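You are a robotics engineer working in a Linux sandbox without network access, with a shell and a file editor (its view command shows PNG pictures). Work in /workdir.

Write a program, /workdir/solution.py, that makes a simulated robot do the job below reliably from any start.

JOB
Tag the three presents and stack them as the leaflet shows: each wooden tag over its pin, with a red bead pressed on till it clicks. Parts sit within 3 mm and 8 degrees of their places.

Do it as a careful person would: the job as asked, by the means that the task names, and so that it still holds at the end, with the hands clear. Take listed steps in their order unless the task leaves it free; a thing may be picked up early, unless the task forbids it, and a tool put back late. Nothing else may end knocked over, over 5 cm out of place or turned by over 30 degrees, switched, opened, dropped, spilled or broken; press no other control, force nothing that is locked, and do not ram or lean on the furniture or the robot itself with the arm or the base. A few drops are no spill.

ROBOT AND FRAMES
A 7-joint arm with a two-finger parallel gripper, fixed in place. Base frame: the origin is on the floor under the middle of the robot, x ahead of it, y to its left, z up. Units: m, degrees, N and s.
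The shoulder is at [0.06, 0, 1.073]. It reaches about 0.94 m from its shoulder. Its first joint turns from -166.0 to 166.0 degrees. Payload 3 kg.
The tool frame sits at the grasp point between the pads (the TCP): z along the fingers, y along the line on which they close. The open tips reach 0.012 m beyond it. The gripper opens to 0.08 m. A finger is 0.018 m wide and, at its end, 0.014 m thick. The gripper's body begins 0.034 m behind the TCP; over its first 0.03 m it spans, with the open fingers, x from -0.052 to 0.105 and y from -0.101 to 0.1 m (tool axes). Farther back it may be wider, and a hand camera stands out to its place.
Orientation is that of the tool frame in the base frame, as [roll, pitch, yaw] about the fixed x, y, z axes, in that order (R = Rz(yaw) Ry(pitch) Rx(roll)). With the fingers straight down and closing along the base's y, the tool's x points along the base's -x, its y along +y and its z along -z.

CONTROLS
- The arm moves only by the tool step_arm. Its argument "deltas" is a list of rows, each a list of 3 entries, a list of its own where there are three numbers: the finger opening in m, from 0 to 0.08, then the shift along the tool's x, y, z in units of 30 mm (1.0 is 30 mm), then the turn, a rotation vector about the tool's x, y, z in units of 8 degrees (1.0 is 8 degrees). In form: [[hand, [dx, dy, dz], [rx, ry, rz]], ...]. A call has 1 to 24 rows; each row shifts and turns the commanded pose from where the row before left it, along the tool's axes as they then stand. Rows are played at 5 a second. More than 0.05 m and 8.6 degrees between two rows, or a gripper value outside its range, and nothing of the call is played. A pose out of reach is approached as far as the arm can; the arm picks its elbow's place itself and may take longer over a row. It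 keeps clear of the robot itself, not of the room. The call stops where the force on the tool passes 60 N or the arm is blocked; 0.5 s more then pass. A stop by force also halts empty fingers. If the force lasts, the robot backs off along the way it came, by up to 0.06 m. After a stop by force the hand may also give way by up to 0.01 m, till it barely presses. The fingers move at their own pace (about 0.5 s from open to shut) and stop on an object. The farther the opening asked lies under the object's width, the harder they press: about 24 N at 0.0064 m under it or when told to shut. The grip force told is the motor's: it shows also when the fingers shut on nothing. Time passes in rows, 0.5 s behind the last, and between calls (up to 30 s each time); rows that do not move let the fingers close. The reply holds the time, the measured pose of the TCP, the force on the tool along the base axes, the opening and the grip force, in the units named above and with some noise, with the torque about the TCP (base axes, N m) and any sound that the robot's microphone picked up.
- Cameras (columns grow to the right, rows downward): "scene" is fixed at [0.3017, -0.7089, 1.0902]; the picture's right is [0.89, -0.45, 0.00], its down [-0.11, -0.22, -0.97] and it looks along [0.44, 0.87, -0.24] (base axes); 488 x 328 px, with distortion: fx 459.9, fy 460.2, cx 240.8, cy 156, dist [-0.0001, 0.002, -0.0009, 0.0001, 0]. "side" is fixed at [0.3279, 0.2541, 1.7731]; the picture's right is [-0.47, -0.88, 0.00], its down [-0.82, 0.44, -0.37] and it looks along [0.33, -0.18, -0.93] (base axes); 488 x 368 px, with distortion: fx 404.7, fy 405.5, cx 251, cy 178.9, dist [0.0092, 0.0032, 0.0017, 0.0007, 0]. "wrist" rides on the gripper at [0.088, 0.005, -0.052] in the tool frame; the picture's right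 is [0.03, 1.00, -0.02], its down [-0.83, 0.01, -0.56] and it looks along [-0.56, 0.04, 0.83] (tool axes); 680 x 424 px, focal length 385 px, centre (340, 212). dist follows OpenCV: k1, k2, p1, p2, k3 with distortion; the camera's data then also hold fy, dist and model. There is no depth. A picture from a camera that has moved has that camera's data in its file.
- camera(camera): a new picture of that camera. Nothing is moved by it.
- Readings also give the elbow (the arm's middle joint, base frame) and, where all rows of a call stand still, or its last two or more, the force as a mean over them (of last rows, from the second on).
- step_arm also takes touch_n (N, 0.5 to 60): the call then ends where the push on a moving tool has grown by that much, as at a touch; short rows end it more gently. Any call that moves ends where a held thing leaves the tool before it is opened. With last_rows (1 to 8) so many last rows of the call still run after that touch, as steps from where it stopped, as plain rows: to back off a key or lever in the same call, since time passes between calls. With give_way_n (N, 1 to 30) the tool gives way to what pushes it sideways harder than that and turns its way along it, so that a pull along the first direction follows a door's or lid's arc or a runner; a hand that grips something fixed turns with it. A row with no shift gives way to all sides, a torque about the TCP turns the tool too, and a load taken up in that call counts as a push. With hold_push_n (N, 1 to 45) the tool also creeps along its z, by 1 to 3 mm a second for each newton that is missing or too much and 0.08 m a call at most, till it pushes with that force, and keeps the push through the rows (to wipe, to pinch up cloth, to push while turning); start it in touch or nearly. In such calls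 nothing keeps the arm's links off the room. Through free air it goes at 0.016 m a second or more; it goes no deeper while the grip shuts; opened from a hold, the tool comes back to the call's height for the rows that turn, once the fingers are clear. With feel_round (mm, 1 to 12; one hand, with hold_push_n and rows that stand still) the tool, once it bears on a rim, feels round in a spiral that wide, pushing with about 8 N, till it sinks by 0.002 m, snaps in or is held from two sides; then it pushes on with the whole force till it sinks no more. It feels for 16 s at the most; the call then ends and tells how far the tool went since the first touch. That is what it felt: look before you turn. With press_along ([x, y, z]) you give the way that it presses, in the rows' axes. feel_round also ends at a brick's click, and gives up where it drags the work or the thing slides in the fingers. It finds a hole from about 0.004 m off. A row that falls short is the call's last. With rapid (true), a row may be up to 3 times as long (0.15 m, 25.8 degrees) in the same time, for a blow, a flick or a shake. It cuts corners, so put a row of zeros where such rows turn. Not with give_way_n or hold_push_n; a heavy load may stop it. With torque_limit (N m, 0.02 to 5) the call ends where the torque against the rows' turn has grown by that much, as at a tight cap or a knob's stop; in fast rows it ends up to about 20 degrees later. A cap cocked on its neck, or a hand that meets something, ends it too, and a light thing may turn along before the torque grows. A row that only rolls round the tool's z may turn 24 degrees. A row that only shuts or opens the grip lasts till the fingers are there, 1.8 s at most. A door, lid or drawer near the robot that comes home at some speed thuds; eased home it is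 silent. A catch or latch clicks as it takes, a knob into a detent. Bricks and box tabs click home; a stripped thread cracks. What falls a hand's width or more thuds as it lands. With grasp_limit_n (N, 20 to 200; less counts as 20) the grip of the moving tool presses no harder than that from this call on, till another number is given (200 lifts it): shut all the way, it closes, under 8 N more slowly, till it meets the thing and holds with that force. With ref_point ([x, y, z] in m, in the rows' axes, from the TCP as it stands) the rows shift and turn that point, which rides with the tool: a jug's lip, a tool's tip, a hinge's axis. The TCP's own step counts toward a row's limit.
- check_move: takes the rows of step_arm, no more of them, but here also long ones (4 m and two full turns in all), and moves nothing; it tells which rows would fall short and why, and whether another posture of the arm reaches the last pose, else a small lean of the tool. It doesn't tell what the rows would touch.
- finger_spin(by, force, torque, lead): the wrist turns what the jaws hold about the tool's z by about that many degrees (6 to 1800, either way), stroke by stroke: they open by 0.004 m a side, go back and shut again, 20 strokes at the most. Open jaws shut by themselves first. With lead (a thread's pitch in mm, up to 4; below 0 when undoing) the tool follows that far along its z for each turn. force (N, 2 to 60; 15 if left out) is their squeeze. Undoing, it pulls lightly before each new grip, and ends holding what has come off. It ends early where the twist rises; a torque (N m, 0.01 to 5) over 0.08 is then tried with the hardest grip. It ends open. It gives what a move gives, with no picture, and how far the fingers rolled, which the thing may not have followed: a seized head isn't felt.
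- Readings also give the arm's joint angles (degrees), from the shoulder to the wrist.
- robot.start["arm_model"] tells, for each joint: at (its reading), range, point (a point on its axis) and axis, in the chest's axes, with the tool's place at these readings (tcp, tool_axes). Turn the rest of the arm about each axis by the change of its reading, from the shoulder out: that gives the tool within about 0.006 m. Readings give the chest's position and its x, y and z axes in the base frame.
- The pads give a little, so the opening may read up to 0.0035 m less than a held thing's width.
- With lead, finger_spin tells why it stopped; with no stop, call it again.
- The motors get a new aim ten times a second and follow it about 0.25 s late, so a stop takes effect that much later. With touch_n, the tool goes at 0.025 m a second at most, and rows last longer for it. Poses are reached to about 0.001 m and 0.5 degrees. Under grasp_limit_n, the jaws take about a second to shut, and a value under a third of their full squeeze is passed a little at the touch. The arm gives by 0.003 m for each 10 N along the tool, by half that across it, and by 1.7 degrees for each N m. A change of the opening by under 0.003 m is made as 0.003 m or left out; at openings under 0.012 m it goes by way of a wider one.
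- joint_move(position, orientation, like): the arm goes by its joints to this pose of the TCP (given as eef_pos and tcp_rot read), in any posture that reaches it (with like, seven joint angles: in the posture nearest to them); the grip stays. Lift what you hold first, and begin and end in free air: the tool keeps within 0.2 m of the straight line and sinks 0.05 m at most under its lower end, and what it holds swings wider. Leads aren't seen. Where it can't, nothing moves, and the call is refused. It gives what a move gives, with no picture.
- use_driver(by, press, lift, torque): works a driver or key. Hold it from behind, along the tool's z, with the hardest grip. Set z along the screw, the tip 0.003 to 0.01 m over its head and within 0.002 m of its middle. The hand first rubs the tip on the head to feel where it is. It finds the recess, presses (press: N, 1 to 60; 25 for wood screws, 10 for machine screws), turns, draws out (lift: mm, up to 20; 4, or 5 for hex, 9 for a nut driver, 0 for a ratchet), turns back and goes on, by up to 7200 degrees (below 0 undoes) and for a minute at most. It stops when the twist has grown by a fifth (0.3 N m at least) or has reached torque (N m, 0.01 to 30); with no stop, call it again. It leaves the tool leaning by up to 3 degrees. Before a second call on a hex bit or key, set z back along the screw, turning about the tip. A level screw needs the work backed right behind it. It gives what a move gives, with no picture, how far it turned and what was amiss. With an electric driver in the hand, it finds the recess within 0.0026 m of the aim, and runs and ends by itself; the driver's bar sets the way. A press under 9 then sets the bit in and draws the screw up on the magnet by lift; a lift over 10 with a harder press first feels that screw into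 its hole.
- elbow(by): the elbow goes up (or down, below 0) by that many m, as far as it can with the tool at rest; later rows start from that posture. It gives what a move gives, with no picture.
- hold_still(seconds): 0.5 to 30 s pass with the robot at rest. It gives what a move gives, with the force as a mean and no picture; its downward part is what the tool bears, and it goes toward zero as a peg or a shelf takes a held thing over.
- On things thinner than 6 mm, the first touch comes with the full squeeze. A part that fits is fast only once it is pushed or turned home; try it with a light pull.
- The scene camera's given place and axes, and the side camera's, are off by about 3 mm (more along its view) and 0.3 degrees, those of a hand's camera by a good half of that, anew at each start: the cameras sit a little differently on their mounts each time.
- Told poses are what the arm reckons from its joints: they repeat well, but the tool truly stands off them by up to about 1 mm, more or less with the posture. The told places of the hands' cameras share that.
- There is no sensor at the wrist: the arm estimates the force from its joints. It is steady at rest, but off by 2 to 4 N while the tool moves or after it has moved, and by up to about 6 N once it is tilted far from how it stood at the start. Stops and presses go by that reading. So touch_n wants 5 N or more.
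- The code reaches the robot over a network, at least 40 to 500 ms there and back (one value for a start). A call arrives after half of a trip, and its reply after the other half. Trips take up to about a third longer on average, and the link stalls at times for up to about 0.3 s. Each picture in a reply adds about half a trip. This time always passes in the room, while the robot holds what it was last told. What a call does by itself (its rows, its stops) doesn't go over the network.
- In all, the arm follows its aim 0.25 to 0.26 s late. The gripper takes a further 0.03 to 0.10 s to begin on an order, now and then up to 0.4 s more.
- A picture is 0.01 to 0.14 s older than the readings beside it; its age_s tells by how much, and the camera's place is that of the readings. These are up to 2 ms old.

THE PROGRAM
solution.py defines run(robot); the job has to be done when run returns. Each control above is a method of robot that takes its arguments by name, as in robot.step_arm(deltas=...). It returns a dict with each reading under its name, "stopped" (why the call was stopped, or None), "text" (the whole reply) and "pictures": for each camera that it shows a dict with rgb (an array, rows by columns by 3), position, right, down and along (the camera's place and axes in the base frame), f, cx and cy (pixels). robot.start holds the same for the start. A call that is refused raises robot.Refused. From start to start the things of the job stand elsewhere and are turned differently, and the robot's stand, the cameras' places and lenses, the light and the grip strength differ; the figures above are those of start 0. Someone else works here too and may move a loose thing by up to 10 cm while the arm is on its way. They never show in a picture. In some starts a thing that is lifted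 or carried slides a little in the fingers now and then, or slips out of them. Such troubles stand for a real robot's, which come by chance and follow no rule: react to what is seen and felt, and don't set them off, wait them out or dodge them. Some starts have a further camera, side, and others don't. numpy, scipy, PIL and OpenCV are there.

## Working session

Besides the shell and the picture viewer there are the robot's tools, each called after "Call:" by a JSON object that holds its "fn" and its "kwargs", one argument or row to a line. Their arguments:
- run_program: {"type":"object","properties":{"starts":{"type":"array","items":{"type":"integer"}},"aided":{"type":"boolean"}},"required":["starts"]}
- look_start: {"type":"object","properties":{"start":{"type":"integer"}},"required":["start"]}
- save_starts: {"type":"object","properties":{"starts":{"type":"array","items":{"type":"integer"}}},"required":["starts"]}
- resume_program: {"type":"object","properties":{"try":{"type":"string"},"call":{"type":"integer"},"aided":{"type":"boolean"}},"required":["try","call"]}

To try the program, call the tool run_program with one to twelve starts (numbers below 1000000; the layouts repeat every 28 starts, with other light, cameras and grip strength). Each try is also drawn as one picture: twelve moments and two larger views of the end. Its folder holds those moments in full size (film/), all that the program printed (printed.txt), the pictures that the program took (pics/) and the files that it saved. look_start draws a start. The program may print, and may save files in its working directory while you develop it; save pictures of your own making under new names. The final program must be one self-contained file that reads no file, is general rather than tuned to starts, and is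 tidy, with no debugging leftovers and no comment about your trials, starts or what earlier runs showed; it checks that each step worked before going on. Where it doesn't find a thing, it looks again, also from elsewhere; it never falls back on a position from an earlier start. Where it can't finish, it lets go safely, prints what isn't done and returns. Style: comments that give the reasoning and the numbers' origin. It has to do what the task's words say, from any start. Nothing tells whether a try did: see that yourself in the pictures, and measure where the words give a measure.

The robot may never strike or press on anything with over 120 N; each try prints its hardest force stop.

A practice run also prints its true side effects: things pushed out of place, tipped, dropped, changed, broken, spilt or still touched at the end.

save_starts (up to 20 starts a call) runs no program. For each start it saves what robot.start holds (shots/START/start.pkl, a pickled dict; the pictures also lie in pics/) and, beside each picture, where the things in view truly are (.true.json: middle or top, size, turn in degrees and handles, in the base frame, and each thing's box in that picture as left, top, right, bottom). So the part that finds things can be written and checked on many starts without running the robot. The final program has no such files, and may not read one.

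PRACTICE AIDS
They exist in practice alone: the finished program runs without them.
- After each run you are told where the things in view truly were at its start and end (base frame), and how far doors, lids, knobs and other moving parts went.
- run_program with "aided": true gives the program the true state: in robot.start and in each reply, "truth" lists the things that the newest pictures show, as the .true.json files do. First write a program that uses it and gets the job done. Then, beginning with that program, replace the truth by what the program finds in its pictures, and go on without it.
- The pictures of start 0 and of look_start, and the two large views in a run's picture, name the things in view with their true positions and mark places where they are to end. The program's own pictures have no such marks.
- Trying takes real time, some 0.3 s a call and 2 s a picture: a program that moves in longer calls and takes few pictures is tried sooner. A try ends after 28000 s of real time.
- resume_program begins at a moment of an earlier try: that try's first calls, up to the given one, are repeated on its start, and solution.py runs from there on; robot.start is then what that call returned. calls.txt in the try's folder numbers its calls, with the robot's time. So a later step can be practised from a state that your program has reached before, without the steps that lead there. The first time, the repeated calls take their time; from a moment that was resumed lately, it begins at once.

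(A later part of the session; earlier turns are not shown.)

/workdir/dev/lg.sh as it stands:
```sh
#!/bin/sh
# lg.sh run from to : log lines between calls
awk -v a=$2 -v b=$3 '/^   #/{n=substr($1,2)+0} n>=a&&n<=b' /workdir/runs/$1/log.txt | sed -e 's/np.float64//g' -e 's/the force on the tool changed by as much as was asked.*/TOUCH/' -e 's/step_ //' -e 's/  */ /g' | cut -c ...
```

```bash
cd /workdir/dev; cat p/60_scene.py; cat lq.sh ev.sh bq.sh; cat sv.py
```

```text
# ---------------------------------------------------------------- the scene

class Scene:
    """What is known of the things on the table, and what follows from it for the hand."""

    def __init__(self):
        self.presents, self.tags, self.beads = make_kit()
        self.parts = self.presents + self.tags + self.beads     # in the leaflet's order
        self.brown = self.presents[0]
        self.board = Board()
        self.margin = 5 * MM        # what the hand's body keeps from things beside it

    def load_of(self, part):
        """The part and all that sits on it."""
        riders = [rider for rider in self.parts if rider.base is part and rider.placed]
        return [part] + [each for rider in riders for each in self.load_of(rider)]

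    def update(self, part, frame):
        for rider in self.load_of(part)[1:]:
            rider.frame = frame @ inv(part.frame) @ rider.frame
        part.frame = frame

    def blocks(self, but=()):
        return [block for part in self.parts if part.frame is not None and part not in but
                for block in part.blocks()]

    def obstacles(self, but=()):
        if self.board.frame is None:
            return self.blocks(but)
        table = Block(self.board.frame, (-2, -2, -0.1), (2, 2, self.board.low[2] * self.board.mm))
        return [table, self.board.body(), *self.board.fittings(), *self.blocks(but)]

    def levels_near(self, part, point, reach):
        """The heights of the tops that show from above round `point`."""
        ticks = np.linspace(-reach, reach, 13)
        grid = point + np.array(list(itertools.product(ticks, ticks, [0])))
        tops = [np.where(block.beside(grid) < 0, block.top, 0)
                for block in self.obstacles(self.load_of(part))]
        return np.unique(np.max(tops, 0))

    # ------------------------------------------------------------ seeing

    def best_fit(self, part, view, guesses, credit=lambda frame: 1):
        fits = []
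        for guess in guesses:
            # What sits on the part hides the same edges wherever the part is.
            known = part.frame
            self.update(part, guess)
            blocks = self.blocks([part])
            self.update(part, known)
            # A pose that may tilt from the first can go astray; one that may not can get stuck.
            untilted = fit_part([view], part, guess, np.multiply(part.SLACK, (1, 1, 1, 1e-3, 1e-3, 1)),
                                (8, 6, 4, 3), blocks).frame
            fit = max((fit_part([view], part, start, part.SLACK, reaches, blocks) for start, reaches
                       in ((untilted, (3, 3, 2, 2)), (guess, (12, 8, 8, 5, 5, 3, 3, 2)))),
                      key=lambda fit: fit.evidence)
            colours = pattern_colours(view, part, fit.frame, blocks)
            # Edges alone are believed only where the part was expected.
            own = guess is known or (colours and part.colours_fit(*colours))
            trace(part.name, "fit", fit.score, fit.count, fit.frame, own, colours and np.int32(colours).tolist()) if (fit.score < .85 or not own or fit.count < 20 if guess is known else fit.score > .7) else 0
            enough = fit.count >= (part.MIN_COUNT if guess is known else 36)
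            if own and enough and fit.score >= part.MIN_SCORE and credit(fit.frame):
                fits.append(fit)
        return max(fits, key=lambda fit: (credit(fit.frame), fit.evidence), default=None)

    def credit(self, frame):
        """How likely a find is to be real. The leaflet stands aslant, 8 cm behind the board."""
        if self.board.frame is not None and self.board.body().beside(frame[:3, 3]) < 0.04:
            return 2
        return int(tilt_of(frame) < 15)

    def search(self, part, view, centre, reach, levels, other_rests=()):
        """The best fit of a part that lies on one of the levels, upright or in the ways given."""
        guesses = []
        for level, rest in itertools.product(levels, [(0, 0, 0), *other_rests]):
            guesses += search_part([view], part, level_pose((*centre[:2], level), azimuth(centre)),
                                   (reach, reach), self.blocks(self.load_of(part)), rest)
        return self.best_fit(part, view, guesses, self.credit)

    def measure(self, part, view, held=False):
        """Update a part that is within 2 cm of where it should be; tells whether it is."""
        fit = self.best_fit(part, view, [part.frame])
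        if fit is None or fit.score < part.SURE_SCORE:
            fit = self.best_fit(part, view, [part.frame, *poses_near(view, part, part.frame)])
        if fit is not None:
            self.update(part, (self.in_hand if held else self.at_rest)(part, view, fit))
            trace(part.name, "is", fit.score, fit.count, part.frame)
        return fit is not None

    def confirm(self, part, view):
        """Measure a part; if it is mostly hidden, see that nothing speaks for its having moved."""
        return self.measure(part, view) or 0 <= sum(
            fit_part([view], each, each.frame, (1, 1, 1, 0.001, 0.001, 0.1), (5, 3, 2),
                     self.blocks([each])).evidence for each in self.load_of(part))

    @staticmethod
    def in_hand(part, view, fit):
        """A bead's outline tells its direction; its distance is better known from the grasp."""
        ray = unit(fit.frame[:3, 3] - view.camera[:3, 3]) * isinstance(part, Bead)
        return shifted(fit.frame, ray * ((part.frame - fit.frame)[:3, 3] @ ray))

    def at_rest(self, part, view, fit):
        """Sharpen a fit by what is known of things at rest, as far as the picture bears it out.

        One picture tells little about a part's height or the last degrees of its tilt, and a
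        small piece of a part tells little about its turn.
        """
        blocks = self.blocks([part])
        frame, slack = levelled(fit.frame), np.minimum(part.SLACK, (5, 5, 2, 0.001, 0.001, 5))
        level = fit_part([view], part, frame, slack, (5, 3, 2), blocks)
        unmoved = fit_part([view], part, part.frame, np.minimum(slack, (1, 1, 0.2, 1, 1, 0.05)),
                           (4, 3, 2), blocks)
        if isinstance(part, Bead):
            frame = fit.frame
        elif (apart(part.frame, levelled(part.frame))[1] < 0.01
              and unmoved.evidence > fit.evidence - 6 - 0.15 * fit.count):
            frame, slack = levelled(unmoved.frame), np.minimum(slack, (1, 1, 0.001, 1, 1, 0.001))
        elif apart(frame, fit.frame)[1] > 2.5 and level.evidence < fit.evidence - 6 - 0.05 * fit.count:
            return fit.frame
        gap = self.gap_under(part, frame)
        if isinstance(part, Bead) or abs(gap) < 6.5 * MM:
            ray = (frame - view.camera)[:3, 3]
            frame, slack[2] = shifted(frame, -ray * gap / ray[2]), 0.001
        return fit_part([view], part, frame, slack, (3, 2, 2), blocks).frame

    def gap_under(self, part, frame):
        """How far a part at `frame` would float over what it has to rest on."""
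        *aside, above = (frame - part.goal())[:3, 3] if part.base else (1, 1, 1)
        if isinstance(part, Bead):
            if norm(aside) < 5 * MM:
                return above - (not part.clicked) * Bead.CLICK_WAY * part.mm
            foot = frame[2, 3] - (Bead.FOOT if tilt_of(frame) < 45 else Bead.RADIUS) * part.mm
            return min(foot - self.levels_near(part, frame[:3, 3], 2 * MM), key=abs)
        if norm(aside) < 6 * MM and abs(above) < 3.5 * MM:
            return above
        body = Block(frame, part.low * part.mm, part.high * part.mm)
        middle = body.frame[:3, 3]
        return middle[2] - body.extent[2] - self.levels_near(part, middle, 8 * MM).max()

    # ------------------------------------------------------------ planning

    def trespass(self, tool):
        """How far the hand reaches out of the work area, where unknown things may stand."""
        if self.board.frame is None:
            return 0.0
        ends = [(0, -100, -40), (0, 100, -40), (110, 0, -50)] + [(0, 0, -270)] * int(lies_low(tool))
        points = apply(tool, np.array(ends) * MM)
        outside = [block.beside(points) - 0.06 for block in self.blocks()]
        return max(0.0, np.min([self.board.body().beside(points) - 0.04, *outside], 0).max())

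    def room_under(self, tool, openings, part):
        """How far the hand could sink while its fingers are round `part`, at all these openings."""
        fingers = np.vstack([finger_points(opening) for opening in openings])
        others = self.obstacles(self.load_of(part))
        wrist = wrist_of(tool)[None] - UP * 0.07        # the arm is about 12 cm thick there
        return min(clearance(apply(tool, fingers), others, 1.5 * MM),
                   clearance(apply(tool, HAND_POINTS), others, self.margin) - 1 * MM,
                   clearance(wrist, others, 0.06))

    def effort(self, tool, openings, part, may_stay_up=0.0):
        """The cost of a pose for taking or leaving a part; infinite if it can't be had."""
        twist = abs(twist_of(tool) - TWIST_MIDDLE)
        # Beyond the wrist's range the elbow has to swing, which costs reach.
        spare = spare_reach(tool) - (12 if twist > 155 else 6) * MM
        if spare < 0 or not can_lean(tool):
            return np.inf
        lacking = max(0.0, -self.room_under(tool, openings, part))
        if lacking > may_stay_up:
            return np.inf
        return (twist / 400 + max(0, twist - 140) / 20 + max(0, 1 - spare / 0.015)
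                + self.trespass(tool) / 0.02 + (lacking / (4.5 * MM)) ** 3)

    def leaving_effort(self, part, goal, held, width):
        # A tag that is threaded on its pin may slide down the rest of the way.
        may_stay_up = (8 if isinstance(part, Tag) else 1) * MM
        return self.effort(goal @ held, [width + RELEASE], part, may_stay_up) + tilt_of(goal) / 3

    def best_grasp(self, part, grasps, goals=None, limit=np.inf):
        """The cheapest grasp with which the part can be taken, and left at one of the goals."""
        best, least = None, limit
        own = [Block(inv(part.frame) @ block.frame, -block.half, block.half)
               for each in self.load_of(part) for block in each.blocks() if isinstance(part, Present)]
        for grasp in sorted(grasps, key=lambda grasp: grasp.cost):
            if grasp.cost >= least:
                break
            tool = part.frame @ grasp.pose
            if spare_reach(tool) < 0 or clearance(apply(grasp.pose, HAND_POINTS), own, 5 * MM) < MM:
                continue
            cost = grasp.cost + self.effort(tool, (grasp.opening, grasp.width), part,
                                            1.5 * MM if grasp.kind == "flat" else 0)
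            if goals and cost < least:
                cost += min(self.leaving_effort(part, goal, grasp.held, grasp.width) for goal in goals)
            if cost < least:
                best, least = grasp._replace(cost=cost), cost
        return best

    @contextlib.contextmanager
    def at_turn_of(self, part):
        """For planning ahead, with room to spare: all that comes before `part` is in its place."""
        frames, margin = [each.frame for each in self.parts], self.margin
        for each in self.parts[1:self.parts.index(part)]:
            each.frame = each.goal()
        self.margin = 2 * margin
        yield
        self.margin = margin
        for each, frame in zip(self.parts, frames):
            each.frame = frame

    def hemmed_in(self, part, frame, limit):
        """Whether a part that lies at `frame` costs more than `limit` once its turn has come."""
        with self.at_turn_of(part):
            self.update(part, frame)
            return self.best_grasp(part, part.grasps(), part.goals(), limit) is None

    def free_place(self, part, held, width):
        """The nearest pose on the board where a held part can be left and easily taken again."""
        board, others = self.board.body(), self.blocks(self.load_of(part)) + self.board.fittings()
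        outline = Block(np.eye(4), part.low * part.mm, part.high * part.mm).surface(0.015)
        places = []
        for x, y, turn in itertools.product(range(-330, 331, 30), range(-120, 121, 20),
                                            range(-175, 176, 25)):
            place = level_pose(self.board.at((x, y, -part.low[2])), yaw_of(part.frame) + turn)
            points = apply(place, outline)
            if (0.4 < radius_of(place[:3, 3]) < 0.76 and can_lean(place @ held)
                    and board.beside(points).max() < -5 * MM):
                gaps = np.min([block.beside(points) for block in others], 0)
                # It is best where the hand, which reaches out by 13 cm, can turn freely round it.
                cost = (norm((place - part.frame)[:3, 3]) + abs(turn) * MM
                        + 1.3 * max(0, 0.13 - gaps.mean()) + max(0, radius_of(place[:3, 3]) - 0.66))
                if gaps.min() > 0.03:
                    places.append((cost + 10 * self.trespass(place @ held), place))
        places = [place for _, place in sorted(places, key=lambda entry: entry[0])]
        for limit, place in itertools.product((4.5, 7, np.inf), places[:100] + places[100::12]):
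            if (self.leaving_effort(part, place, held, width) < limit
                    and (limit == np.inf or not self.hemmed_in(part, place, limit))):
                return place
        return None

    def best_slide(self, tag):
        """Where to press on a tag, and the shortest free way to where it can be gripped."""
        outline, middle, frame = tag.at(tag.points[::4]), tag.middle(), tag.frame
        walls = [block for block in self.obstacles([tag]) if block.top > middle[2] + 2 * MM]
        grasps, touches = tag.relay_grasps(), tag.touches()
        limit = min((grasp.cost for grasp in grasps), default=0) + 3

        def passable(way):
            return all((wall.beside(outline + way) > np.minimum(wall.beside(outline), 0) - 2 * MM).all()
                       for wall in walls)

        def free(way):
            levels = self.levels_near(tag, middle + way, 0.015)
            if not max(middle[2] - 0.03, self.board.frame[2, 3] - MM) < levels.min() < middle[2] + MM:
                return False
            with self.at_turn_of(tag):
                tag.frame = shifted(levelled(frame), way)
                tag.frame[2, 3] += levels[levels < middle[2] + MM].max() + 1.5 * MM - tag.middle()[2]
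                return self.best_grasp(tag, grasps, limit=limit)

        for distance, direction in itertools.product((0.025, 0.04, 0.06, 0.09, 0.12), range(0, 360, 15)):
            way = rot(UP * direction) @ (distance, 0, 0)
            # The tag may lag behind the fingers, so it has to be free before the end as well.
            if all(passable(way * k / 4) for k in range(1, 5)) and free(way) and free(0.7 * way):
                touch = self.best_grasp(tag, touches, [shifted(frame, way)])
                if touch:
                    return frame @ touch.pose, way
        return None

    def room_wanted(self, parts):
        """Where the hand has to be to take those of the parts that the stack is in the way of."""
        points, stack = [np.zeros((0, 3))], self.brown.frame
        for part in parts:
            if self.brown.body().beside(part.middle()) > 0:
                hampered = self.best_grasp(part, part.grasps())
                self.update(self.brown, shifted(stack, -UP))
                free = self.best_grasp(part, part.grasps())
                self.update(self.brown, stack)
                on_board = part.middle()[2] < self.board.frame[2, 3] + 4 * MM
                if (free and (hampered is None or hampered.cost > free.cost + 4)
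                        and not (isinstance(part, Tag) and on_board and self.best_slide(part))):
                    hand = np.vstack([HAND_POINTS, finger_points(free.opening)])
                    points.append(apply(part.frame @ free.pose, hand))
        return np.vstack(points)

    def awkwardness(self, frame, wanted):
        """By how much the brown present, if at `frame`, is out of the place for work (else < 0).

        Tags and beads go on with an upright hand, which reaches 0.79 m; pressing on a pin that
        overhangs the board would tip the stack; and the `wanted` points have to be free.
        """
        pins = np.array([present.seat + present.pin for present in self.presents])
        handles = pins + [tag.handles[0][0] for tag in self.tags]
        spots = apply(frame, np.vstack([pins, handles]) * self.brown.mm)
        wanted = apply(self.brown.frame @ inv(frame), wanted)
        gaps = [block.beside(wanted[wanted[:, 2] < block.top + 2 * MM]).min(initial=np.inf)
                for part in self.load_of(self.brown) for block in part.blocks()]
        return max(radius_of(spots).max() - 0.79, self.board.body().beside(spots[:3]).max() + 0.01,
                   6 * MM - min(gaps))

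    def best_pull(self, wanted):
        """The shortest free way to draw the brown present by its pin into a place for work."""
        brown, board = self.brown, self.board.body()
        others = self.blocks(self.load_of(brown)) + self.board.fittings()
        outline = apply(inv(brown.frame), brown.body().surface(0.015))
        # Other things stand from about 5 cm beyond the board's edge.
        overhang = max(0.03, board.beside(apply(brown.frame, outline)).max())
        pulls = []
        for direction in range(0, 360, 15):
            step, frame, overlap = rot(UP * direction) @ (5 * MM, 0, 0), brown.frame, 0.0
            for count in range(1, 37):
                # A dragged box turns like one whose friction acts at its corners.
                pin = apply(frame, brown.pin * brown.mm)
                lever = pin - frame[:3, 3]
                turn = np.cross(lever, step) / (norm(brown.high * brown.mm) ** 2 + lever @ lever)
                frame = pose(pin + step, rot(np.degrees(turn))) @ pose(-pin) @ frame
                points = apply(frame, outline)
                overlap += sum(max(0, 5 * MM - block.beside(points).min()) for block in others)
                overlap += max(0, board.beside(points).max() - overhang)
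                left = max(0.0, self.awkwardness(frame, wanted) + 0.012)
                pulls.append((count * 5 * MM + 3 * overlap + 10 * left, count * step))
        return min(pulls, key=lambda entry: entry[0])[1]


#!/bin/sh
/workdir/dev/lg.sh $1 $2 $3 ${4:-150} | grep -v -e " rest " | sed -e 's/q \[[^]]*\] *//' -e 's/\[\[.*//' -e "s/{'touch_n': \([0-9]*\)}/T\1/"
#!/bin/sh
grep -n -E "^(note|SETBACK|relay|pull|board|grasp|VERIFY|bore|Giving|Done|Trace)" ../runs/$1/log.txt | sed -e 's/np.float64//g' -e 's/np.int64//g' -e 's/^\([0-9]*:board\) \[.*\] \[/\1 [/' | cut -c1-${2:-110}
#!/bin/sh
cat ../runs/$1/log.txt | grep -E "^(note|SETBACK|relay|pull|VERIFY|bore|Giving|Done|Trace|INSPECT)|TRUTH red" | python3 -c "
import sys,re
out=[];t=None
for l in sys.stdin:
    l=l.strip()
    if l.startswith('TRUTH'):
        m=re.search(r'\((.*)\) (\S+) (\S+)',l);t='T'+m[3];
        if not out or out[-1]!=t: out.append(t)
    elif l.startswith('bore'): a=l.split();out.append('b%.1f/%d'%(float(a[1]),float(a[2])) if float(a[1])<.8 else '-')
    elif l.startswith('relay'): out.append('\nR '+' '.join(l.split()[3:4]+l.split()[6:-2]))
    elif l.startswith('note aside'): out.append('A%d'%float(l.split()[4]))
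    else: out.append('\n'+l[:60])
print(' '.join(out))"
# sv.py run k1 k2 ... (or run:k) : pictures with the state known at the NEXT picture (suffix b: state before; r: raw; f: fittings only)
from vis import *
import sys
ims=[];ks=sys.argv[2:];z=2 if len(ks)==1 else 1;R={}
for a in ks:
    run=sys.argv[1]
    if ':' in a: s,a=a.split(':');run=run.split('_')[0]+'_start'+s
    if run not in R: R[run]=load(run)
    o,V=R[run]
    k=int(a.rstrip('brf'));v=V[k];S=scene_at(V[min(k+(a[-1]!='b'),len(V)-1)]);im=None
    for p in S.parts:
        if p.frame is not None and a[-1] not in 'rf': im=overlay(v,p,p.frame,S.blocks([p]),z,im)
    if im is None: im=cv2.resize(np.uint8(255*(v.rgb/255)**.7),None,fx=z,fy=z)
    if a[-1]=='f':
        for b in S.board.fittings():
            c=v.project(apply(b.frame,np.array([(-1,-1,1),(1,-1,1),(1,1,1),(-1,1,1)])*b.half))
            cv2.polylines(im,[np.int32(((c+.5)*z-.5)*16)],True,(0,255,255),1,cv2.LINE_AA,4)
    ims.append(im)
sheet(ims,min(2,len(ims)),'../v/a.png',ks)
```

```bash
cd /workdir/dev; ./lq.sh 035_start225 178 215 170 | cut -c1-200
```

```text
 #178 299.8 n=3 [475.3 350.5 860.2] F [-0.3, 0.2, -0.7] w 0.0 
 #179 303.3 n=10 [612.3 191.2 882.2] F [0.05, -1.43, -0.37] w 80.1 
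 #180 pic 46
red bead is 1.0 60.0 [624.5 191.1 757.8] yaw 24.5 tilt 0.0
grasp red bead 0.1s y0 sh0 L[0 0] tw66
 #181 305.9 n=6 [623.8 190.7 794.7] F [-0.3, -0.6, -0.4] w 37.4 
 #182 pic 47
red bead is 1.0 60.0 [624.5 191.3 757.8] yaw 24.5 tilt 0.0
 #183 307.7 n=4 [625.2 191.9 795.4] F [-0.5, -0.2, -0.9] w 37.4 
settle 0 [-0.69 -0.64 -0.62]
 #184 310.0 n=8 T8 [624.9 191.4 764.6] F [-0.5, 0.2, -0.7] w 37.4 
 #185 311.3 n=2 [625. 191.4 765.1] F [-0.4, 0.24, -0.21] w 16.1 
 #186 312.4 n=2 [624.9 191.3 784.8] F [0.0, -0.3, -1.5] w 16.1 
 #187 pic 48
red bead fit 1.0 18.0 [625.2 192.3 777.3] yaw 24.6 tilt 0.3 True 
red bead is 1.0 18.0 [625.2 191.4 777.9] yaw 24.6 tilt 0.3
hold change [0.3 0.2 0.4] yaw 0.0 tilt 0.0
 #188 316.0 n=13 [403.9 391. 876.7] F [-0.54, 0.08, -0.68] w 15.0 
 #189 pic 49
red bead is 1.0 20.0 [404.3 388.8 866.6] yaw 43.5 tilt 0.2
hold change [-1.4 -1.9 -3.2] yaw 0.0 tilt 0.0
green present is 0.932 186.0 [434.3 419.9 838.2] yaw 133.7 tilt 0.0
 #190 317.9 n=4 [401.9 393.1 870. ] F [0.1, 0.4, -0.9] w 15.0 
settle 0 [ 0.97 -0.48 0. ]
 #191 319.4 n=4 [403.5 392.4 870. ] F [-0.3, -0.3, -1.0] w 15.0 
settle 1 [-0.63 0.22 0. ]
 #192 320.9 n=4 [403.1 393. 869.7] F [-0.5, 0.2, -0.7] w 15.0 
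settle 2 [-0.23 -0.38 0.3 ]
 #193 322.4 n=4 [403.3 392.5 869.6] F [-0.3, 0.0, -0.5] w 15.0 
settle 3 [-0.43 0.12 0.4 ]
 #194 324.7 n=8 T5 [403.3 392.6 864.7] F [-0.7, -0.6, -0.1] w 15.0 stopped in row 8: TOUCH
bead down 0 0 [0.4 0.01 6.42]
 #195 325.5 n=1 [402.5 392.2 870.1] F [0.6, -0.2, -0.7] w 15.0 
 #196 327.0 n=4 [403.6 391.5 870. ] F [-0.7, -0.2, -0.5] w 15.0 
settle 0 [-0.4 -0.24 0. ]
 #197 328.5 n=4 [403.2 390.8 870.2] F [0.3, 0.2, -1.5] w 15.0 
settle 1 [ 0. 0.46 -0.2 ]
 #198 330.0 n=4 [403.1 391.3 869.6] F [-0.7, -0.6, -1.2] w 15.0 
settle 2 [ 0.1 -0.04 0.4 ]
 #199 332.3 n=8 T5 [403. 391.2 859.7] F [-0.4, -0.9, -0.6] w 15.0 
bead down 1.4 0 [-0.23 -0.03 1.42]
 #200 333.6 n=2 [403.1 391.2 859.8] F [-0.15, -0.74, -1.81] w 24.1 
 #201 334.8 n=3 [403. 391.1 890.2] F [0.6, -0.7, -1.5] w 24.1 
 #202 335.7 n=1 [403.4 391.4 924.7] F [-0.2, -0.6, -0.5] w 24.1 
 #203 337.8 n=5 [391.2 391.9 958.2] F [0.55, -0.42, -0.63] w 79.8 
 #204 pic 50
green present is 0.964 194.0 [433.6 421.7 838.2] yaw 132.5 tilt 0.0
red bead fit 0.167 60.0 [404.4 390.8 849.6] yaw 43.8 tilt 0.2 True 
red bead fit 0.167 60.0 [404.4 390.8 849.6] yaw 43.8 tilt 0.2 True 
VERIFY red bead False [ 4. 1.43 88.74]
SETBACK the red bead doesn't sit right on the green present
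 #205 339.7 n=2 [391.2 392.5 978.5] F [0.1, -0.7, -0.2] w 79.8 
 #206 343.2 n=14 [ 477. 237. 1142.2] F [0.18, 0.27, -1.02] w 79.8 
 #207 pic 51
 #208 346.9 n=13 [ 228.2 449.6 1143. ] F [-0.41, -0.02, -1.32] w 79.8 
 #209 pic 52
board [((0.98), (412.0)), ((0.98), (412.0)), ((0.1), (413.0)), ((0.09), (412.0)), ((0.1), (413.0))] [489.5 441.2 750.8] yaw -49.7 tilt 0.0
 #210 349.8 n=8 [ 281.7 550.2 1036.5] F [0.0, -0.2, 0.3] w 79.8 
 #211 pic 53
 #212 353.8 n=15 [ 550.9 248.4 1036.6] F [0.23, -0.02, -0.86] w 79.8 
 #213 pic 54
brown present is 0.987 164.0 [435.6 417.3 794.5] yaw 133.5 tilt 0.0
red bead fit 0.0 0.0 [404.5 388.2 849.7] yaw 43.8 tilt 0.2 True None
red bead fit 0.0 0.0 [404.5 388.2 849.7] yaw 43.8 tilt 0.2 True None
red bead fit 0.0 0.0 [404.5 388.2 849.7] yaw 43.8 tilt 0.2 True None
red bead fit 0.0 0.0 [404.5 388.2 849.7] yaw 43.8 tilt 0.2 True None
red bead fit 0.0 0.0 [510.5 234.1 757.1] yaw 24.5 tilt 0.0 True None
red bead fit 0.0 0.0 [510.5 234.1 757.1] yaw 24.5 tilt 0.0 True None
red bead is 1.0 52.0 [509.4 234.7 757.8] yaw 24.5 tilt 0.0
red bead fit 1.0 17.0 [917.6 146.4 757.8] yaw 24.4 tilt 0.0 None None
red bead fit 1.0 16.0 [917.4 147.2 757.8] yaw 24.4 tilt 0.0 None None
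 #214 357.9 n=10 [405.6 410.8 989.6] F [-0.7, -0.7, -1.6] w 79.8 
 #215 pic 55
brown present is 0.989 332.0 [435.5 417.5 794.5] yaw 133.5 tilt 0.0
green present is 1.0 196.0 [433.4 421.8 838.2] yaw 132.5 tilt 0.0
nutcracker tag is 0.995 486.0 [402.1 393. 841.2] yaw 133.0 tilt 0.0
starry present is 0.923 192.0 [375.4 480.5 838.2] yaw 133.3 tilt 0.0
candy cane tag is 0.985 529.0 [349. 455.8 841.2] yaw 132.9 tilt 0.0
reindeer tag is 0.982 398.0 [474.5 350.5 797.5] yaw 133.8 tilt 0.0
```

```bash
cd /workdir/dev; python3 sv.py 035_start225 48r 49r 50r 55r 2>&1 | tail -3; ./ev.sh 035_start225 | tail -32; ./lq.sh 035_start225 275 292 170 | cut -c1-160
```

```text
636:bore 0.88641024 66.0
642:bore 0.9175074 66.0
649:bore 0.62437433 78.0
655:bore 0.9123958 72.0
661:bore 0.98254013 120.0
662:grasp red bead 0.0s y0 sh0 L[0 0] tw58
790:SETBACK the bead didn't go over its pin
792:note aside red bead 0.0 [-0. -0.  0.] -60.154
802:board [490.2 441.9 750.8] yaw -49.7 tilt 0.0
831:grasp green present 0.3s y0 sh0 L[0 0] tw-8
861:VERIFY green present True [0.4  0.   0.05]
878:bore 0.90809566 90.0
884:bore 0.6653508 72.0
889:bore 0.6671567 72.0
896:bore 0.99063194 84.0
903:bore 0.9260986 156.0
909:bore 0.8133564 66.0
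914:bore 0.8943971 66.0
915:grasp red bead None
916:relay red bead 1.9s y-4 sh0 L[ 23 -41] tw137 tilt 72.0
931:note aside red bead 7.0 [ 0.07 40.   -0.  ] -75.239
944:bore 0.9113226 138.0
950:bore 0.81398857 66.0
955:bore 0.9367956 108.0
961:bore 0.9085141 120.0
967:bore 0.9045433 132.0
972:bore 0.90111846 120.0
977:bore 0.89196646 132.0
978:grasp red bead 0.0s y0 sh0 L[0 0] tw44
1017:VERIFY red bead True [  0.3    1.46 150.17]
1029:grasp red bead 0.3s y0 sh0 L[0 0] tw162
1061:VERIFY red bead True [  0.39   1.46 179.76]
 #275 457.1 n=2 T10 [422.9 361.4 868.9] F [-0.1, -0.5, 0.0] w 79.8 
 #276 pic 73
red bead is 1.0 34.0 [413.1 344.4 801.5] yaw 48.4 tilt 0.0
bore 0.94350606 72.0
grasp red bead None
relay red bead 6.6s y-9 sh0 L[72 -8] tw-96 tilt 72.0
 #277 464.9 n=24 [417.9 351.7 961.1] F [0.1, -0.1, -1.8] w 37.4 
 #278 469.8 n=21 [413.9 344.8 863.1] F [-0.2, -0.8, 0.0] w 37.4 
 #279 471.6 n=2 T10 [414.1 344.8 840.7] F [-0.6, 0.1, -0.3] w 37.4 
 #280 pic 74
red bead is 1.0 25.0 [414.3 345.5 803.2] yaw 0.0 tilt 72.0
 #281 473.4 n=4 [414.6 345. 842.9] F [-0.4, -0.3, -1.2] w 37.4 
settle 0 [-0.33 0.48 -0.16]
 #282 475.7 n=8 T8 [414.4 345.1 812.3] F [0.2, 0.4, -0.1] w 37.4 
 #283 477.0 n=2 [414.4 345.2 812.4] F [-0.13, 0.06, -0.34] w 15.4 
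 #284 478.1 n=2 [414. 345. 832.6] F [-0.1, -0.1, -1.5] w 15.4 
 #285 pic 75
red bead fit 1.0 8.0 [414.5 345.3 823.4] yaw -0.3 tilt 72.3 True None
red bead fit 1.0 8.0 [414.5 345.3 823.4] yaw -0.3 tilt 72.3 True None
SETBACK the red bead isn't seen in the fingers
 #286 479.9 n=2 [414.4 345. 852.2] F [-1.0, -1.1, -1.0] w 15.4 
note aside red bead 47.431 [ 0.17 40. -0. ] -31.901
 #287 484.4 n=10 [575.3 318.6 820.7] F [0.6, -1.1, -1.3] w 15.4 
 #288 487.0 n=3 T10 [574.6 318. 778.7] F [-0.3, -0.7, -0.3] w 15.4 
 #289 488.5 n=4 T6 [575.6 318.5 766.4] F [-1.4, -1.1, 4.1] w 15.4 
 #290 490.2 n=2 [575.7 318.5 766.4] F [-0.27, -0.45, -0.71] w 24.5 
 #291 492.1 n=3 T10 [593.4 318.4 787.1] F [0.3, -0.9, -1.3] w 24.5 
 #292 493.4 n=3 [593.9 318.5 816.7] F [-0.5, -2.1, -2.3] w 24.5 
```

View /workdir/v/a.png

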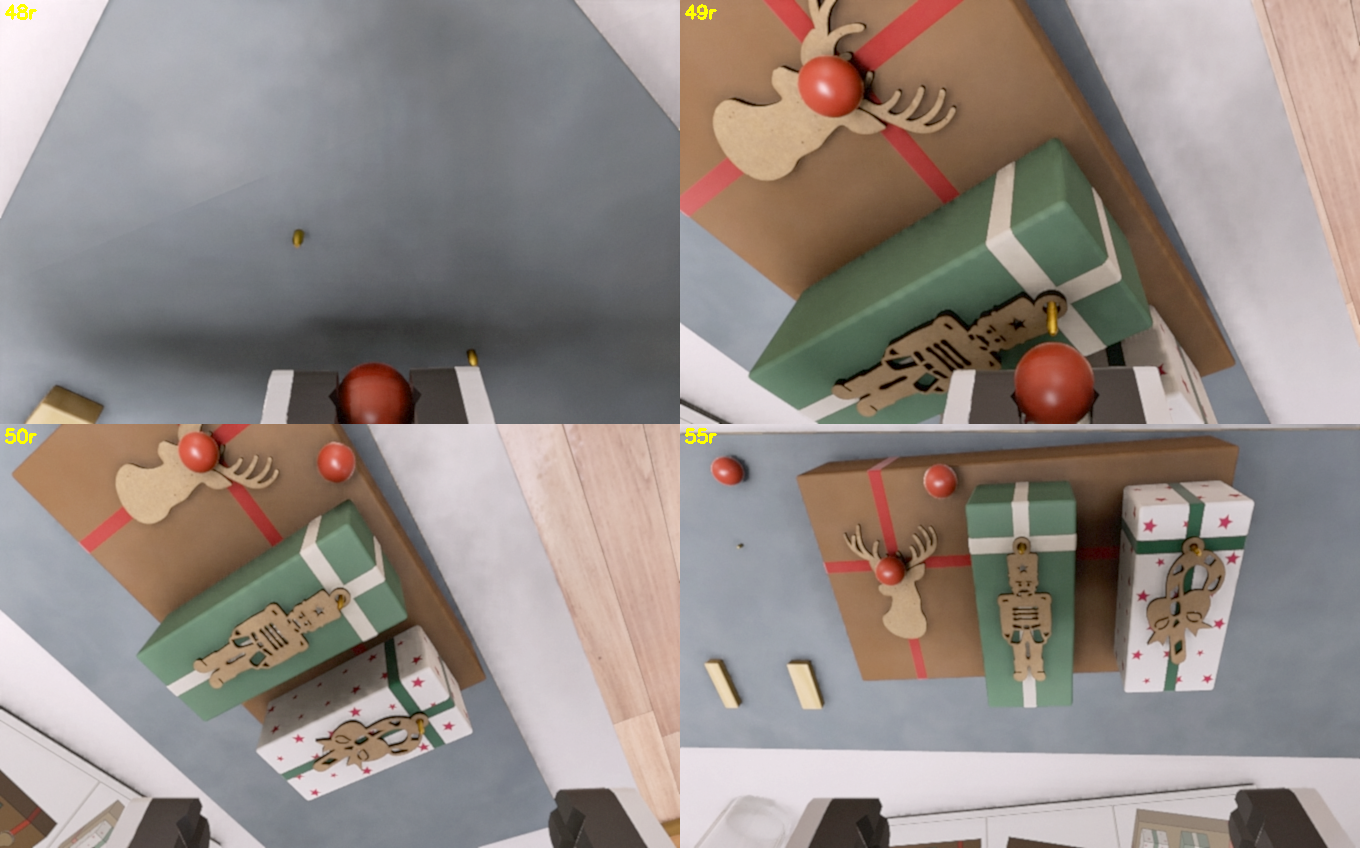

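```bash
cd /workdir/dev; cat hc.py; cat slides.py | head -40; ls ../runs | wc -l; ls ../runs | tail -30 | tr '\n' ' '
```

```text
import sys,glob,re,numpy as np
np.set_printoptions(precision=2,suppress=True,linewidth=150)
for b in sys.argv[1:]:
    A={0:[],1:[]};hops=[]
    for d in glob.glob(f'../runs/{b}_*'):
        if d.endswith('209'): continue
        L=open(d+'/log.txt').read().splitlines();k=None
        for l in L:
            if l.startswith(('grasp','relay')): k=0 if 'bead' in l else None
            if l.startswith('hold change') and k is not None:
                v=[float(x) for x in re.findall(r'-?\d+\.\d*',l)[:3]]
                if k<2: A[k].append([np.hypot(*v[:2]),v[2]])
                k+=1
            if l.startswith('bead down 0 0'): hops.append(0)
            elif l.startswith('bead down'): hops[-1]+=1
    print(b,[(len(a),np.mean(a,0),np.std(a,0),np.abs(a).max(0)) for a in A.values()],np.bincount(hops))
import glob,re,sys,numpy as np
for f in sorted(glob.glob(f'/workdir/runs/{sys.argv[1]}*/log.txt')):
    L=open(f).read().splitlines();out=[];name=None;n=0
    for l in L:
        m=re.match(r'\s+#(\d+) ',l)
        if m: n=m.group(1)
        if l.startswith('grasp'): name=l.split()[1];first=True
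        if 'left the tool' in l: out.append(f'#{n} {name} LEFT')
        if l.startswith('hold change'):
            v=[float(x) for x in re.findall(r'-?\d+\.?\d*',l)]
            if np.linalg.norm(v[:3])>(3.5 if first else 1.6) or (name!='red' and (v[4]>2.5 or (not first and abs(v[3])>1.5))): out.append(f"#{n} {name}{'*'*first} {v}")
            first=False
    if out: print(f[14:-8],' | '.join(out))
139
025_start213 025_start215 025_start216 025_start217 026_start213 027_start216 028_start213 029_start216 030_start216 031_start216 032_start216 033_start216 034_start212 034_start214 034_start218 034_start219 034_start220 034_start221 035_start222 035_start223 035_start224 035_start225 035_start226 035_start227 035_start228 035_start229 035_start230 035_start231 035_start232 035_start233 
```

```bash
cd /workdir/dev; cat p/10_geom.py p/15_hand.py; head -c 1500 p/20_outlines.py
```

```text
import collections
import contextlib
import itertools

import cv2
import numpy as np
from scipy import fft, ndimage
from scipy.spatial.transform import Rotation

MM = 0.001
UP = np.array([0.0, 0.0, 1.0])


# ---------------------------------------------------------------- geometry
# Poses are 4 x 4 matrices; lengths are in m and angles in degrees.

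def pose(position=(0, 0, 0), rotation=None):
    result = np.eye(4)
    result[:3, 3] = position
    if rotation is not None:
        result[:3, :3] = rotation
    return result


def rot(vector):
    """The matrix of a rotation vector given in degrees."""
    return cv2.Rodrigues(np.radians(np.asarray(vector, float)))[0]


def rot_vector(matrix):
    return Rotation.from_matrix(matrix[:3, :3]).as_rotvec(degrees=True)


def inv(frame):
    return pose(-frame[:3, :3].T @ frame[:3, 3], frame[:3, :3].T)


def apply(frame, points):
    return np.asarray(points) @ frame[:3, :3].T + frame[:3, 3]


def shifted(frame, shift):
    return pose(frame[:3, 3] + shift, frame[:3, :3])


def level_pose(position, yaw):
    return pose(position, rot(UP * yaw))


def yaw_of(frame):
    return np.degrees(np.arctan2(frame[1, 0] - frame[0, 1], frame[0, 0] + frame[1, 1]))


def tilt_of(frame):
    return np.degrees(np.arccos(np.clip(frame[2, 2], -1, 1)))


def turn_between(a, b):
    """The rotation vector of the shortest turn from one direction to another."""
    axis = np.cross(a, b)
    return unit(axis) * np.degrees(np.arctan2(norm(axis), a @ b))


def levelled(frame):
    """The pose turned just so far that one of its axes stands plumb."""
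    highest = max([*frame[:3, :3].T, *-frame[:3, :3].T], key=lambda axis: axis[2])
    return pose(frame[:3, 3], rot(turn_between(highest, UP)) @ frame[:3, :3])


def wrap(angle):
    return (angle + 180) % 360 - 180


def norm(vectors):
    return np.linalg.norm(vectors, axis=-1)


def unit(vectors):
    return vectors / np.maximum(norm(vectors), 1e-12)[..., None]


def apart(a, b):
    """Distance and angle between two poses."""
    return norm(a[:3, 3] - b[:3, 3]), norm(rot_vector(inv(a) @ b))


class Block:
    """A box in space: it stands for a thing that hides others or may be hit."""

    def __init__(self, frame, low, high):
        low, high = np.minimum(low, high), np.maximum(low, high)
        self.frame = frame @ pose((low + high) / 2)
        self.half = (high - low) / 2
        # The upright box round it is what the hand has to stay above.
        x, y, _ = max(frame[:3, :3].T * self.half[:, None], key=lambda edge: norm(edge[:2]))
        self.upright = inv(level_pose(self.frame[:3, 3], np.degrees(np.arctan2(y, x))))
        self.extent = np.abs(self.upright[:3, :3] @ frame[:3, :3]) @ self.half
        self.top = self.frame[2, 3] + self.extent[2]

    def beside(self, points):
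        """How far outside the points lie as seen from above (below 0: inside)."""
        return (np.abs(apply(self.upright, points)) - self.extent)[..., :2].max(-1)

    def hides(self, eye, points):
        local = inv(self.frame)
        start = apply(local, eye)
        ray = apply(local, points) - start + 1e-12
        a, b = (-self.half - start) / ray, (self.half - start) / ray
        enter, leave = np.minimum(a, b).max(-1), np.maximum(a, b).min(-1)
        return (enter < leave) & (enter < 1) & (leave > 0)

    def surface(self, spacing):
        ticks = [np.linspace(-1, 1, int(np.ceil(2 * half / spacing)) + 1) for half in self.half]
        grid = np.stack(np.meshgrid(*ticks), -1).reshape(-1, 3)
        return apply(self.frame, grid[np.abs(grid).max(1) == 1] * self.half)


def clearance(points, blocks, margin):
    """How far the points could sink till they meet a block, each widened by `margin`."""
    return min((points[block.beside(points) < margin, 2].min(initial=np.inf) - block.top
                for block in blocks), default=np.inf)


# ---------------------------------------------------------------- the hand

SHOULDER = np.array([0.06, 0.0, 1.073])
FINGERS_DOWN = np.diag([-1.0, 1.0, -1.0])
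TIP = 12 * MM               # how far the fingertips reach beyond the TCP
WIDE = 0.08

# Boxes in the tool frame, in mm, from the robot's data and from pictures of the hand:
# palm, housing, rear box, camera with its bracket, and flange.
HAND_BOXES = (((-22, -101, -50), (22, 101, -34)), ((-31, -101, -100), (31, 101, -50)),
              ((-52, -16, -100), (-28, 16, -45)), ((60, -22, -100), (112, 22, -45)),
              ((-50, -50, -250), (50, 50, -100)))
HAND_POINTS = np.vstack([Block(np.eye(4), *np.array(box) * MM).surface(10 * MM)
                         for box in HAND_BOXES])
# A finger, from its pad's face: the tip, and the shank that slants outward above it.
FINGER_BOXES = (((-9, 0, -8), (9, 14, 12)), ((-11, 0, -16), (11, 21, -9)),
                ((-11, 0, -34), (11, 26, -16)))


def finger_blocks(tool, opening, grow=0):
    grown = np.array(FINGER_BOXES) + np.array([[-1, -0.3, -1], [1, 1, 1]]) * grow
    return [Block(tool @ pose((0, side * opening / 2, 0)), *box * (1, side, 1) * MM)
            for side in (-1, 1) for box in grown]


FINGER_POINTS = np.vstack([Block(np.eye(4), *np.array(box) * MM).surface(5 * MM)
                           for box in FINGER_BOXES])


def finger_points(opening):
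    one = FINGER_POINTS + (0, opening / 2, 0)
    return np.vstack([one, one * (1, -1, 1)])


def azimuth(point):
    return np.degrees(np.arctan2(point[1] - SHOULDER[1], point[0] - SHOULDER[0]))


def radius_of(point):
    return norm((point - SHOULDER)[..., :2])


def outward(point):
    return unit((point - SHOULDER) * (1, 1, 0))


def polar(angle, radius, height):
    return SHOULDER * (1, 1, 0) + rot(UP * angle) @ (radius, 0, height)


def hand_pose(position, heading, lean=(0, 0, 0)):
    """Fingers down and the camera looking toward `heading`, then turned by `lean`."""
    return pose(position, rot(lean) @ rot(UP * heading) @ FINGERS_DOWN)


def lean_of(tool):
    return turn_between(-UP, tool[:3, 2])


TWIST_MIDDLE = 45           # the last joint's range is 164 degrees to each side of this


def twist_of(tool, near=TWIST_MIDDLE):
    """The hand's heading against the arm's direction, counted within 180 degrees of `near`."""
    heading = yaw_of(rot(-lean_of(tool)) @ tool[:3, :3] @ FINGERS_DOWN)
    return near + wrap(heading - azimuth(tool[:3, 3]) - near)


def wrist_of(tool):
    """The wrist's centre: by the arm model, 207 mm behind the TCP and 88 mm off its axis."""
    axis = tool[:3, 2]
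    flange = tool[:3, 3] - 0.207 * axis
    away = flange - SHOULDER
    return flange - 0.088 * unit(away - axis * (away @ axis))


def spare_reach(tool):
    """What is left of the 719 mm from the shoulder to the wrist of the stretched arm."""
    return 0.719 - norm(wrist_of(tool) - SHOULDER)


def lies_low(tool):
    """Whether the hand leans by over 50 degrees, so that the wrist comes down to the table."""
    return tool[2, 2] > -0.63


def can_lean(tool):
    """A low hand has to point to the arm's left, where the forearm's bulge comes uppermost."""
    left = np.cross(UP, outward(tool[:3, 3]))
    return not lies_low(tool) or (tool[:3, 2] @ left > 0.75 and tool[2, 2] < 0.05)


# `pose` is the tool in the part's frame before the fingers shut, `held` the same once they have
# pushed the part to their middle. `kind` is "sides", "pin", or "flat" for a tag with no room
# under its edges.
Grasp = collections.namedtuple("Grasp", "cost pose held width opening kind")


def both_ways(values):
    return sorted({0, *values, *np.negative(values)})


def moved(frame, grasps):
    return [grasp._replace(pose=frame @ grasp.pose, held=frame @ grasp.held) for grasp in grasps]


def grasps_at(point, width, headings, pitches, cost=0.0, rolls=(), shifts=(), kind="sides"):
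    """Ways to grip with the fingers' lowest corner at `point`. Upright, centred and wide open is
    best; leaning gains reach, and a narrow opening or a shift (mm) avoids a neighbour."""
    for heading, pitch in itertools.product(headings, both_ways(pitches)):
        slant = np.radians(abs(pitch))
        upright = hand_pose(point + UP * (TIP * np.cos(slant) + 9 * MM * np.sin(slant)), heading)
        # Only near their lowest corner do leaning tips catch a flat thing's edge.
        ahead = np.sign(pitch) * (6 * MM - TIP * slant) if kind == "flat" else 0
        pitched = upright @ pose((ahead, 0, 0), rot((0, pitch, 0)))
        yield Grasp(cost + abs(pitch) / 12 + 1, pitched, pitched, width, width + 9 * MM, kind)
        for roll, shift in itertools.product(both_ways(rolls), both_ways(shifts)):
            held = pitched @ pose(rotation=rot((roll, 0, 0)))
            yield Grasp(cost + abs(pitch) / 12 + abs(roll) / 4 + abs(shift) / 6,
                        held @ pose((0, shift * MM, 0)), held, width, width + 20 * MM, kind)


# ---------------------------------------------------------------- the tags' outlines
# Traced from close pictures, upright as on the leaflet: x y pairs in 0.1 mm from the middle of
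# the hole. The outer loop comes first, then the cut-outs; the wood is always on the left.

REINDEER_OUTLINE = """
    43 -538 55 -536 70 -528 95 -503 106 -481 119 -432 119 -406 116 -384 104 -353 102 -336 101
    -316 110 -263 111 -233 104 -204 96 -157 96 -125 100 -116 107 -110 135 -103 151 -93 162 -83
    180 -53 189 -10 188 -2 179 -3 126 -16 111 -23 80 -44 67 -42 64 -35 122 -5 196 30 244 59 267
    80 279 97 293 128 295 167 290 193 279 225 269 232 260 229 262 217 277 187 277 162 274 137
    268 120 261 111 254 109 249 115 252 138 250 156 240 195 219 229 210 239 202 240 196 236 196
    228 211 212 223 187 229 164 232 148 232 122 228 98 220 80 210 73 207 73 204 77 201 113 182
    165 165 188 157 189 152 185 153 178 166 156 178 120 185 87 183 68 179 56 170 45 163 42 155
    40 150 44 147 76 141 99 134 114 129 118 125 118 120 114 121 107 129 87 129 45 122 29 107 18
    72 5 65 4 60 14 61 34 56 61 45 81 35 87 28 82 36 59 35 46 30 39 2 47 -14 46 -32 40 -37 43
    -35 66 -37 71 -45 73 -50 69 -56 60 -61 31 -65 25 -80 37 -88 49 -93 60 -96 79 -95 94 -90 112
    -71 149 -70 158 -75 164 -83 163 -93 152 -106 130 -114 99 -118 58 -125 61 -152 89 -164 114
    -172 139 -174 174 -171 208 -161 250 -160 265 -166 270 -172 270 -181 258 -189 218 -191 198
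    -192 146 -179 90 -185 88 -201 99 -212 113 -216 127 -218 153 
```

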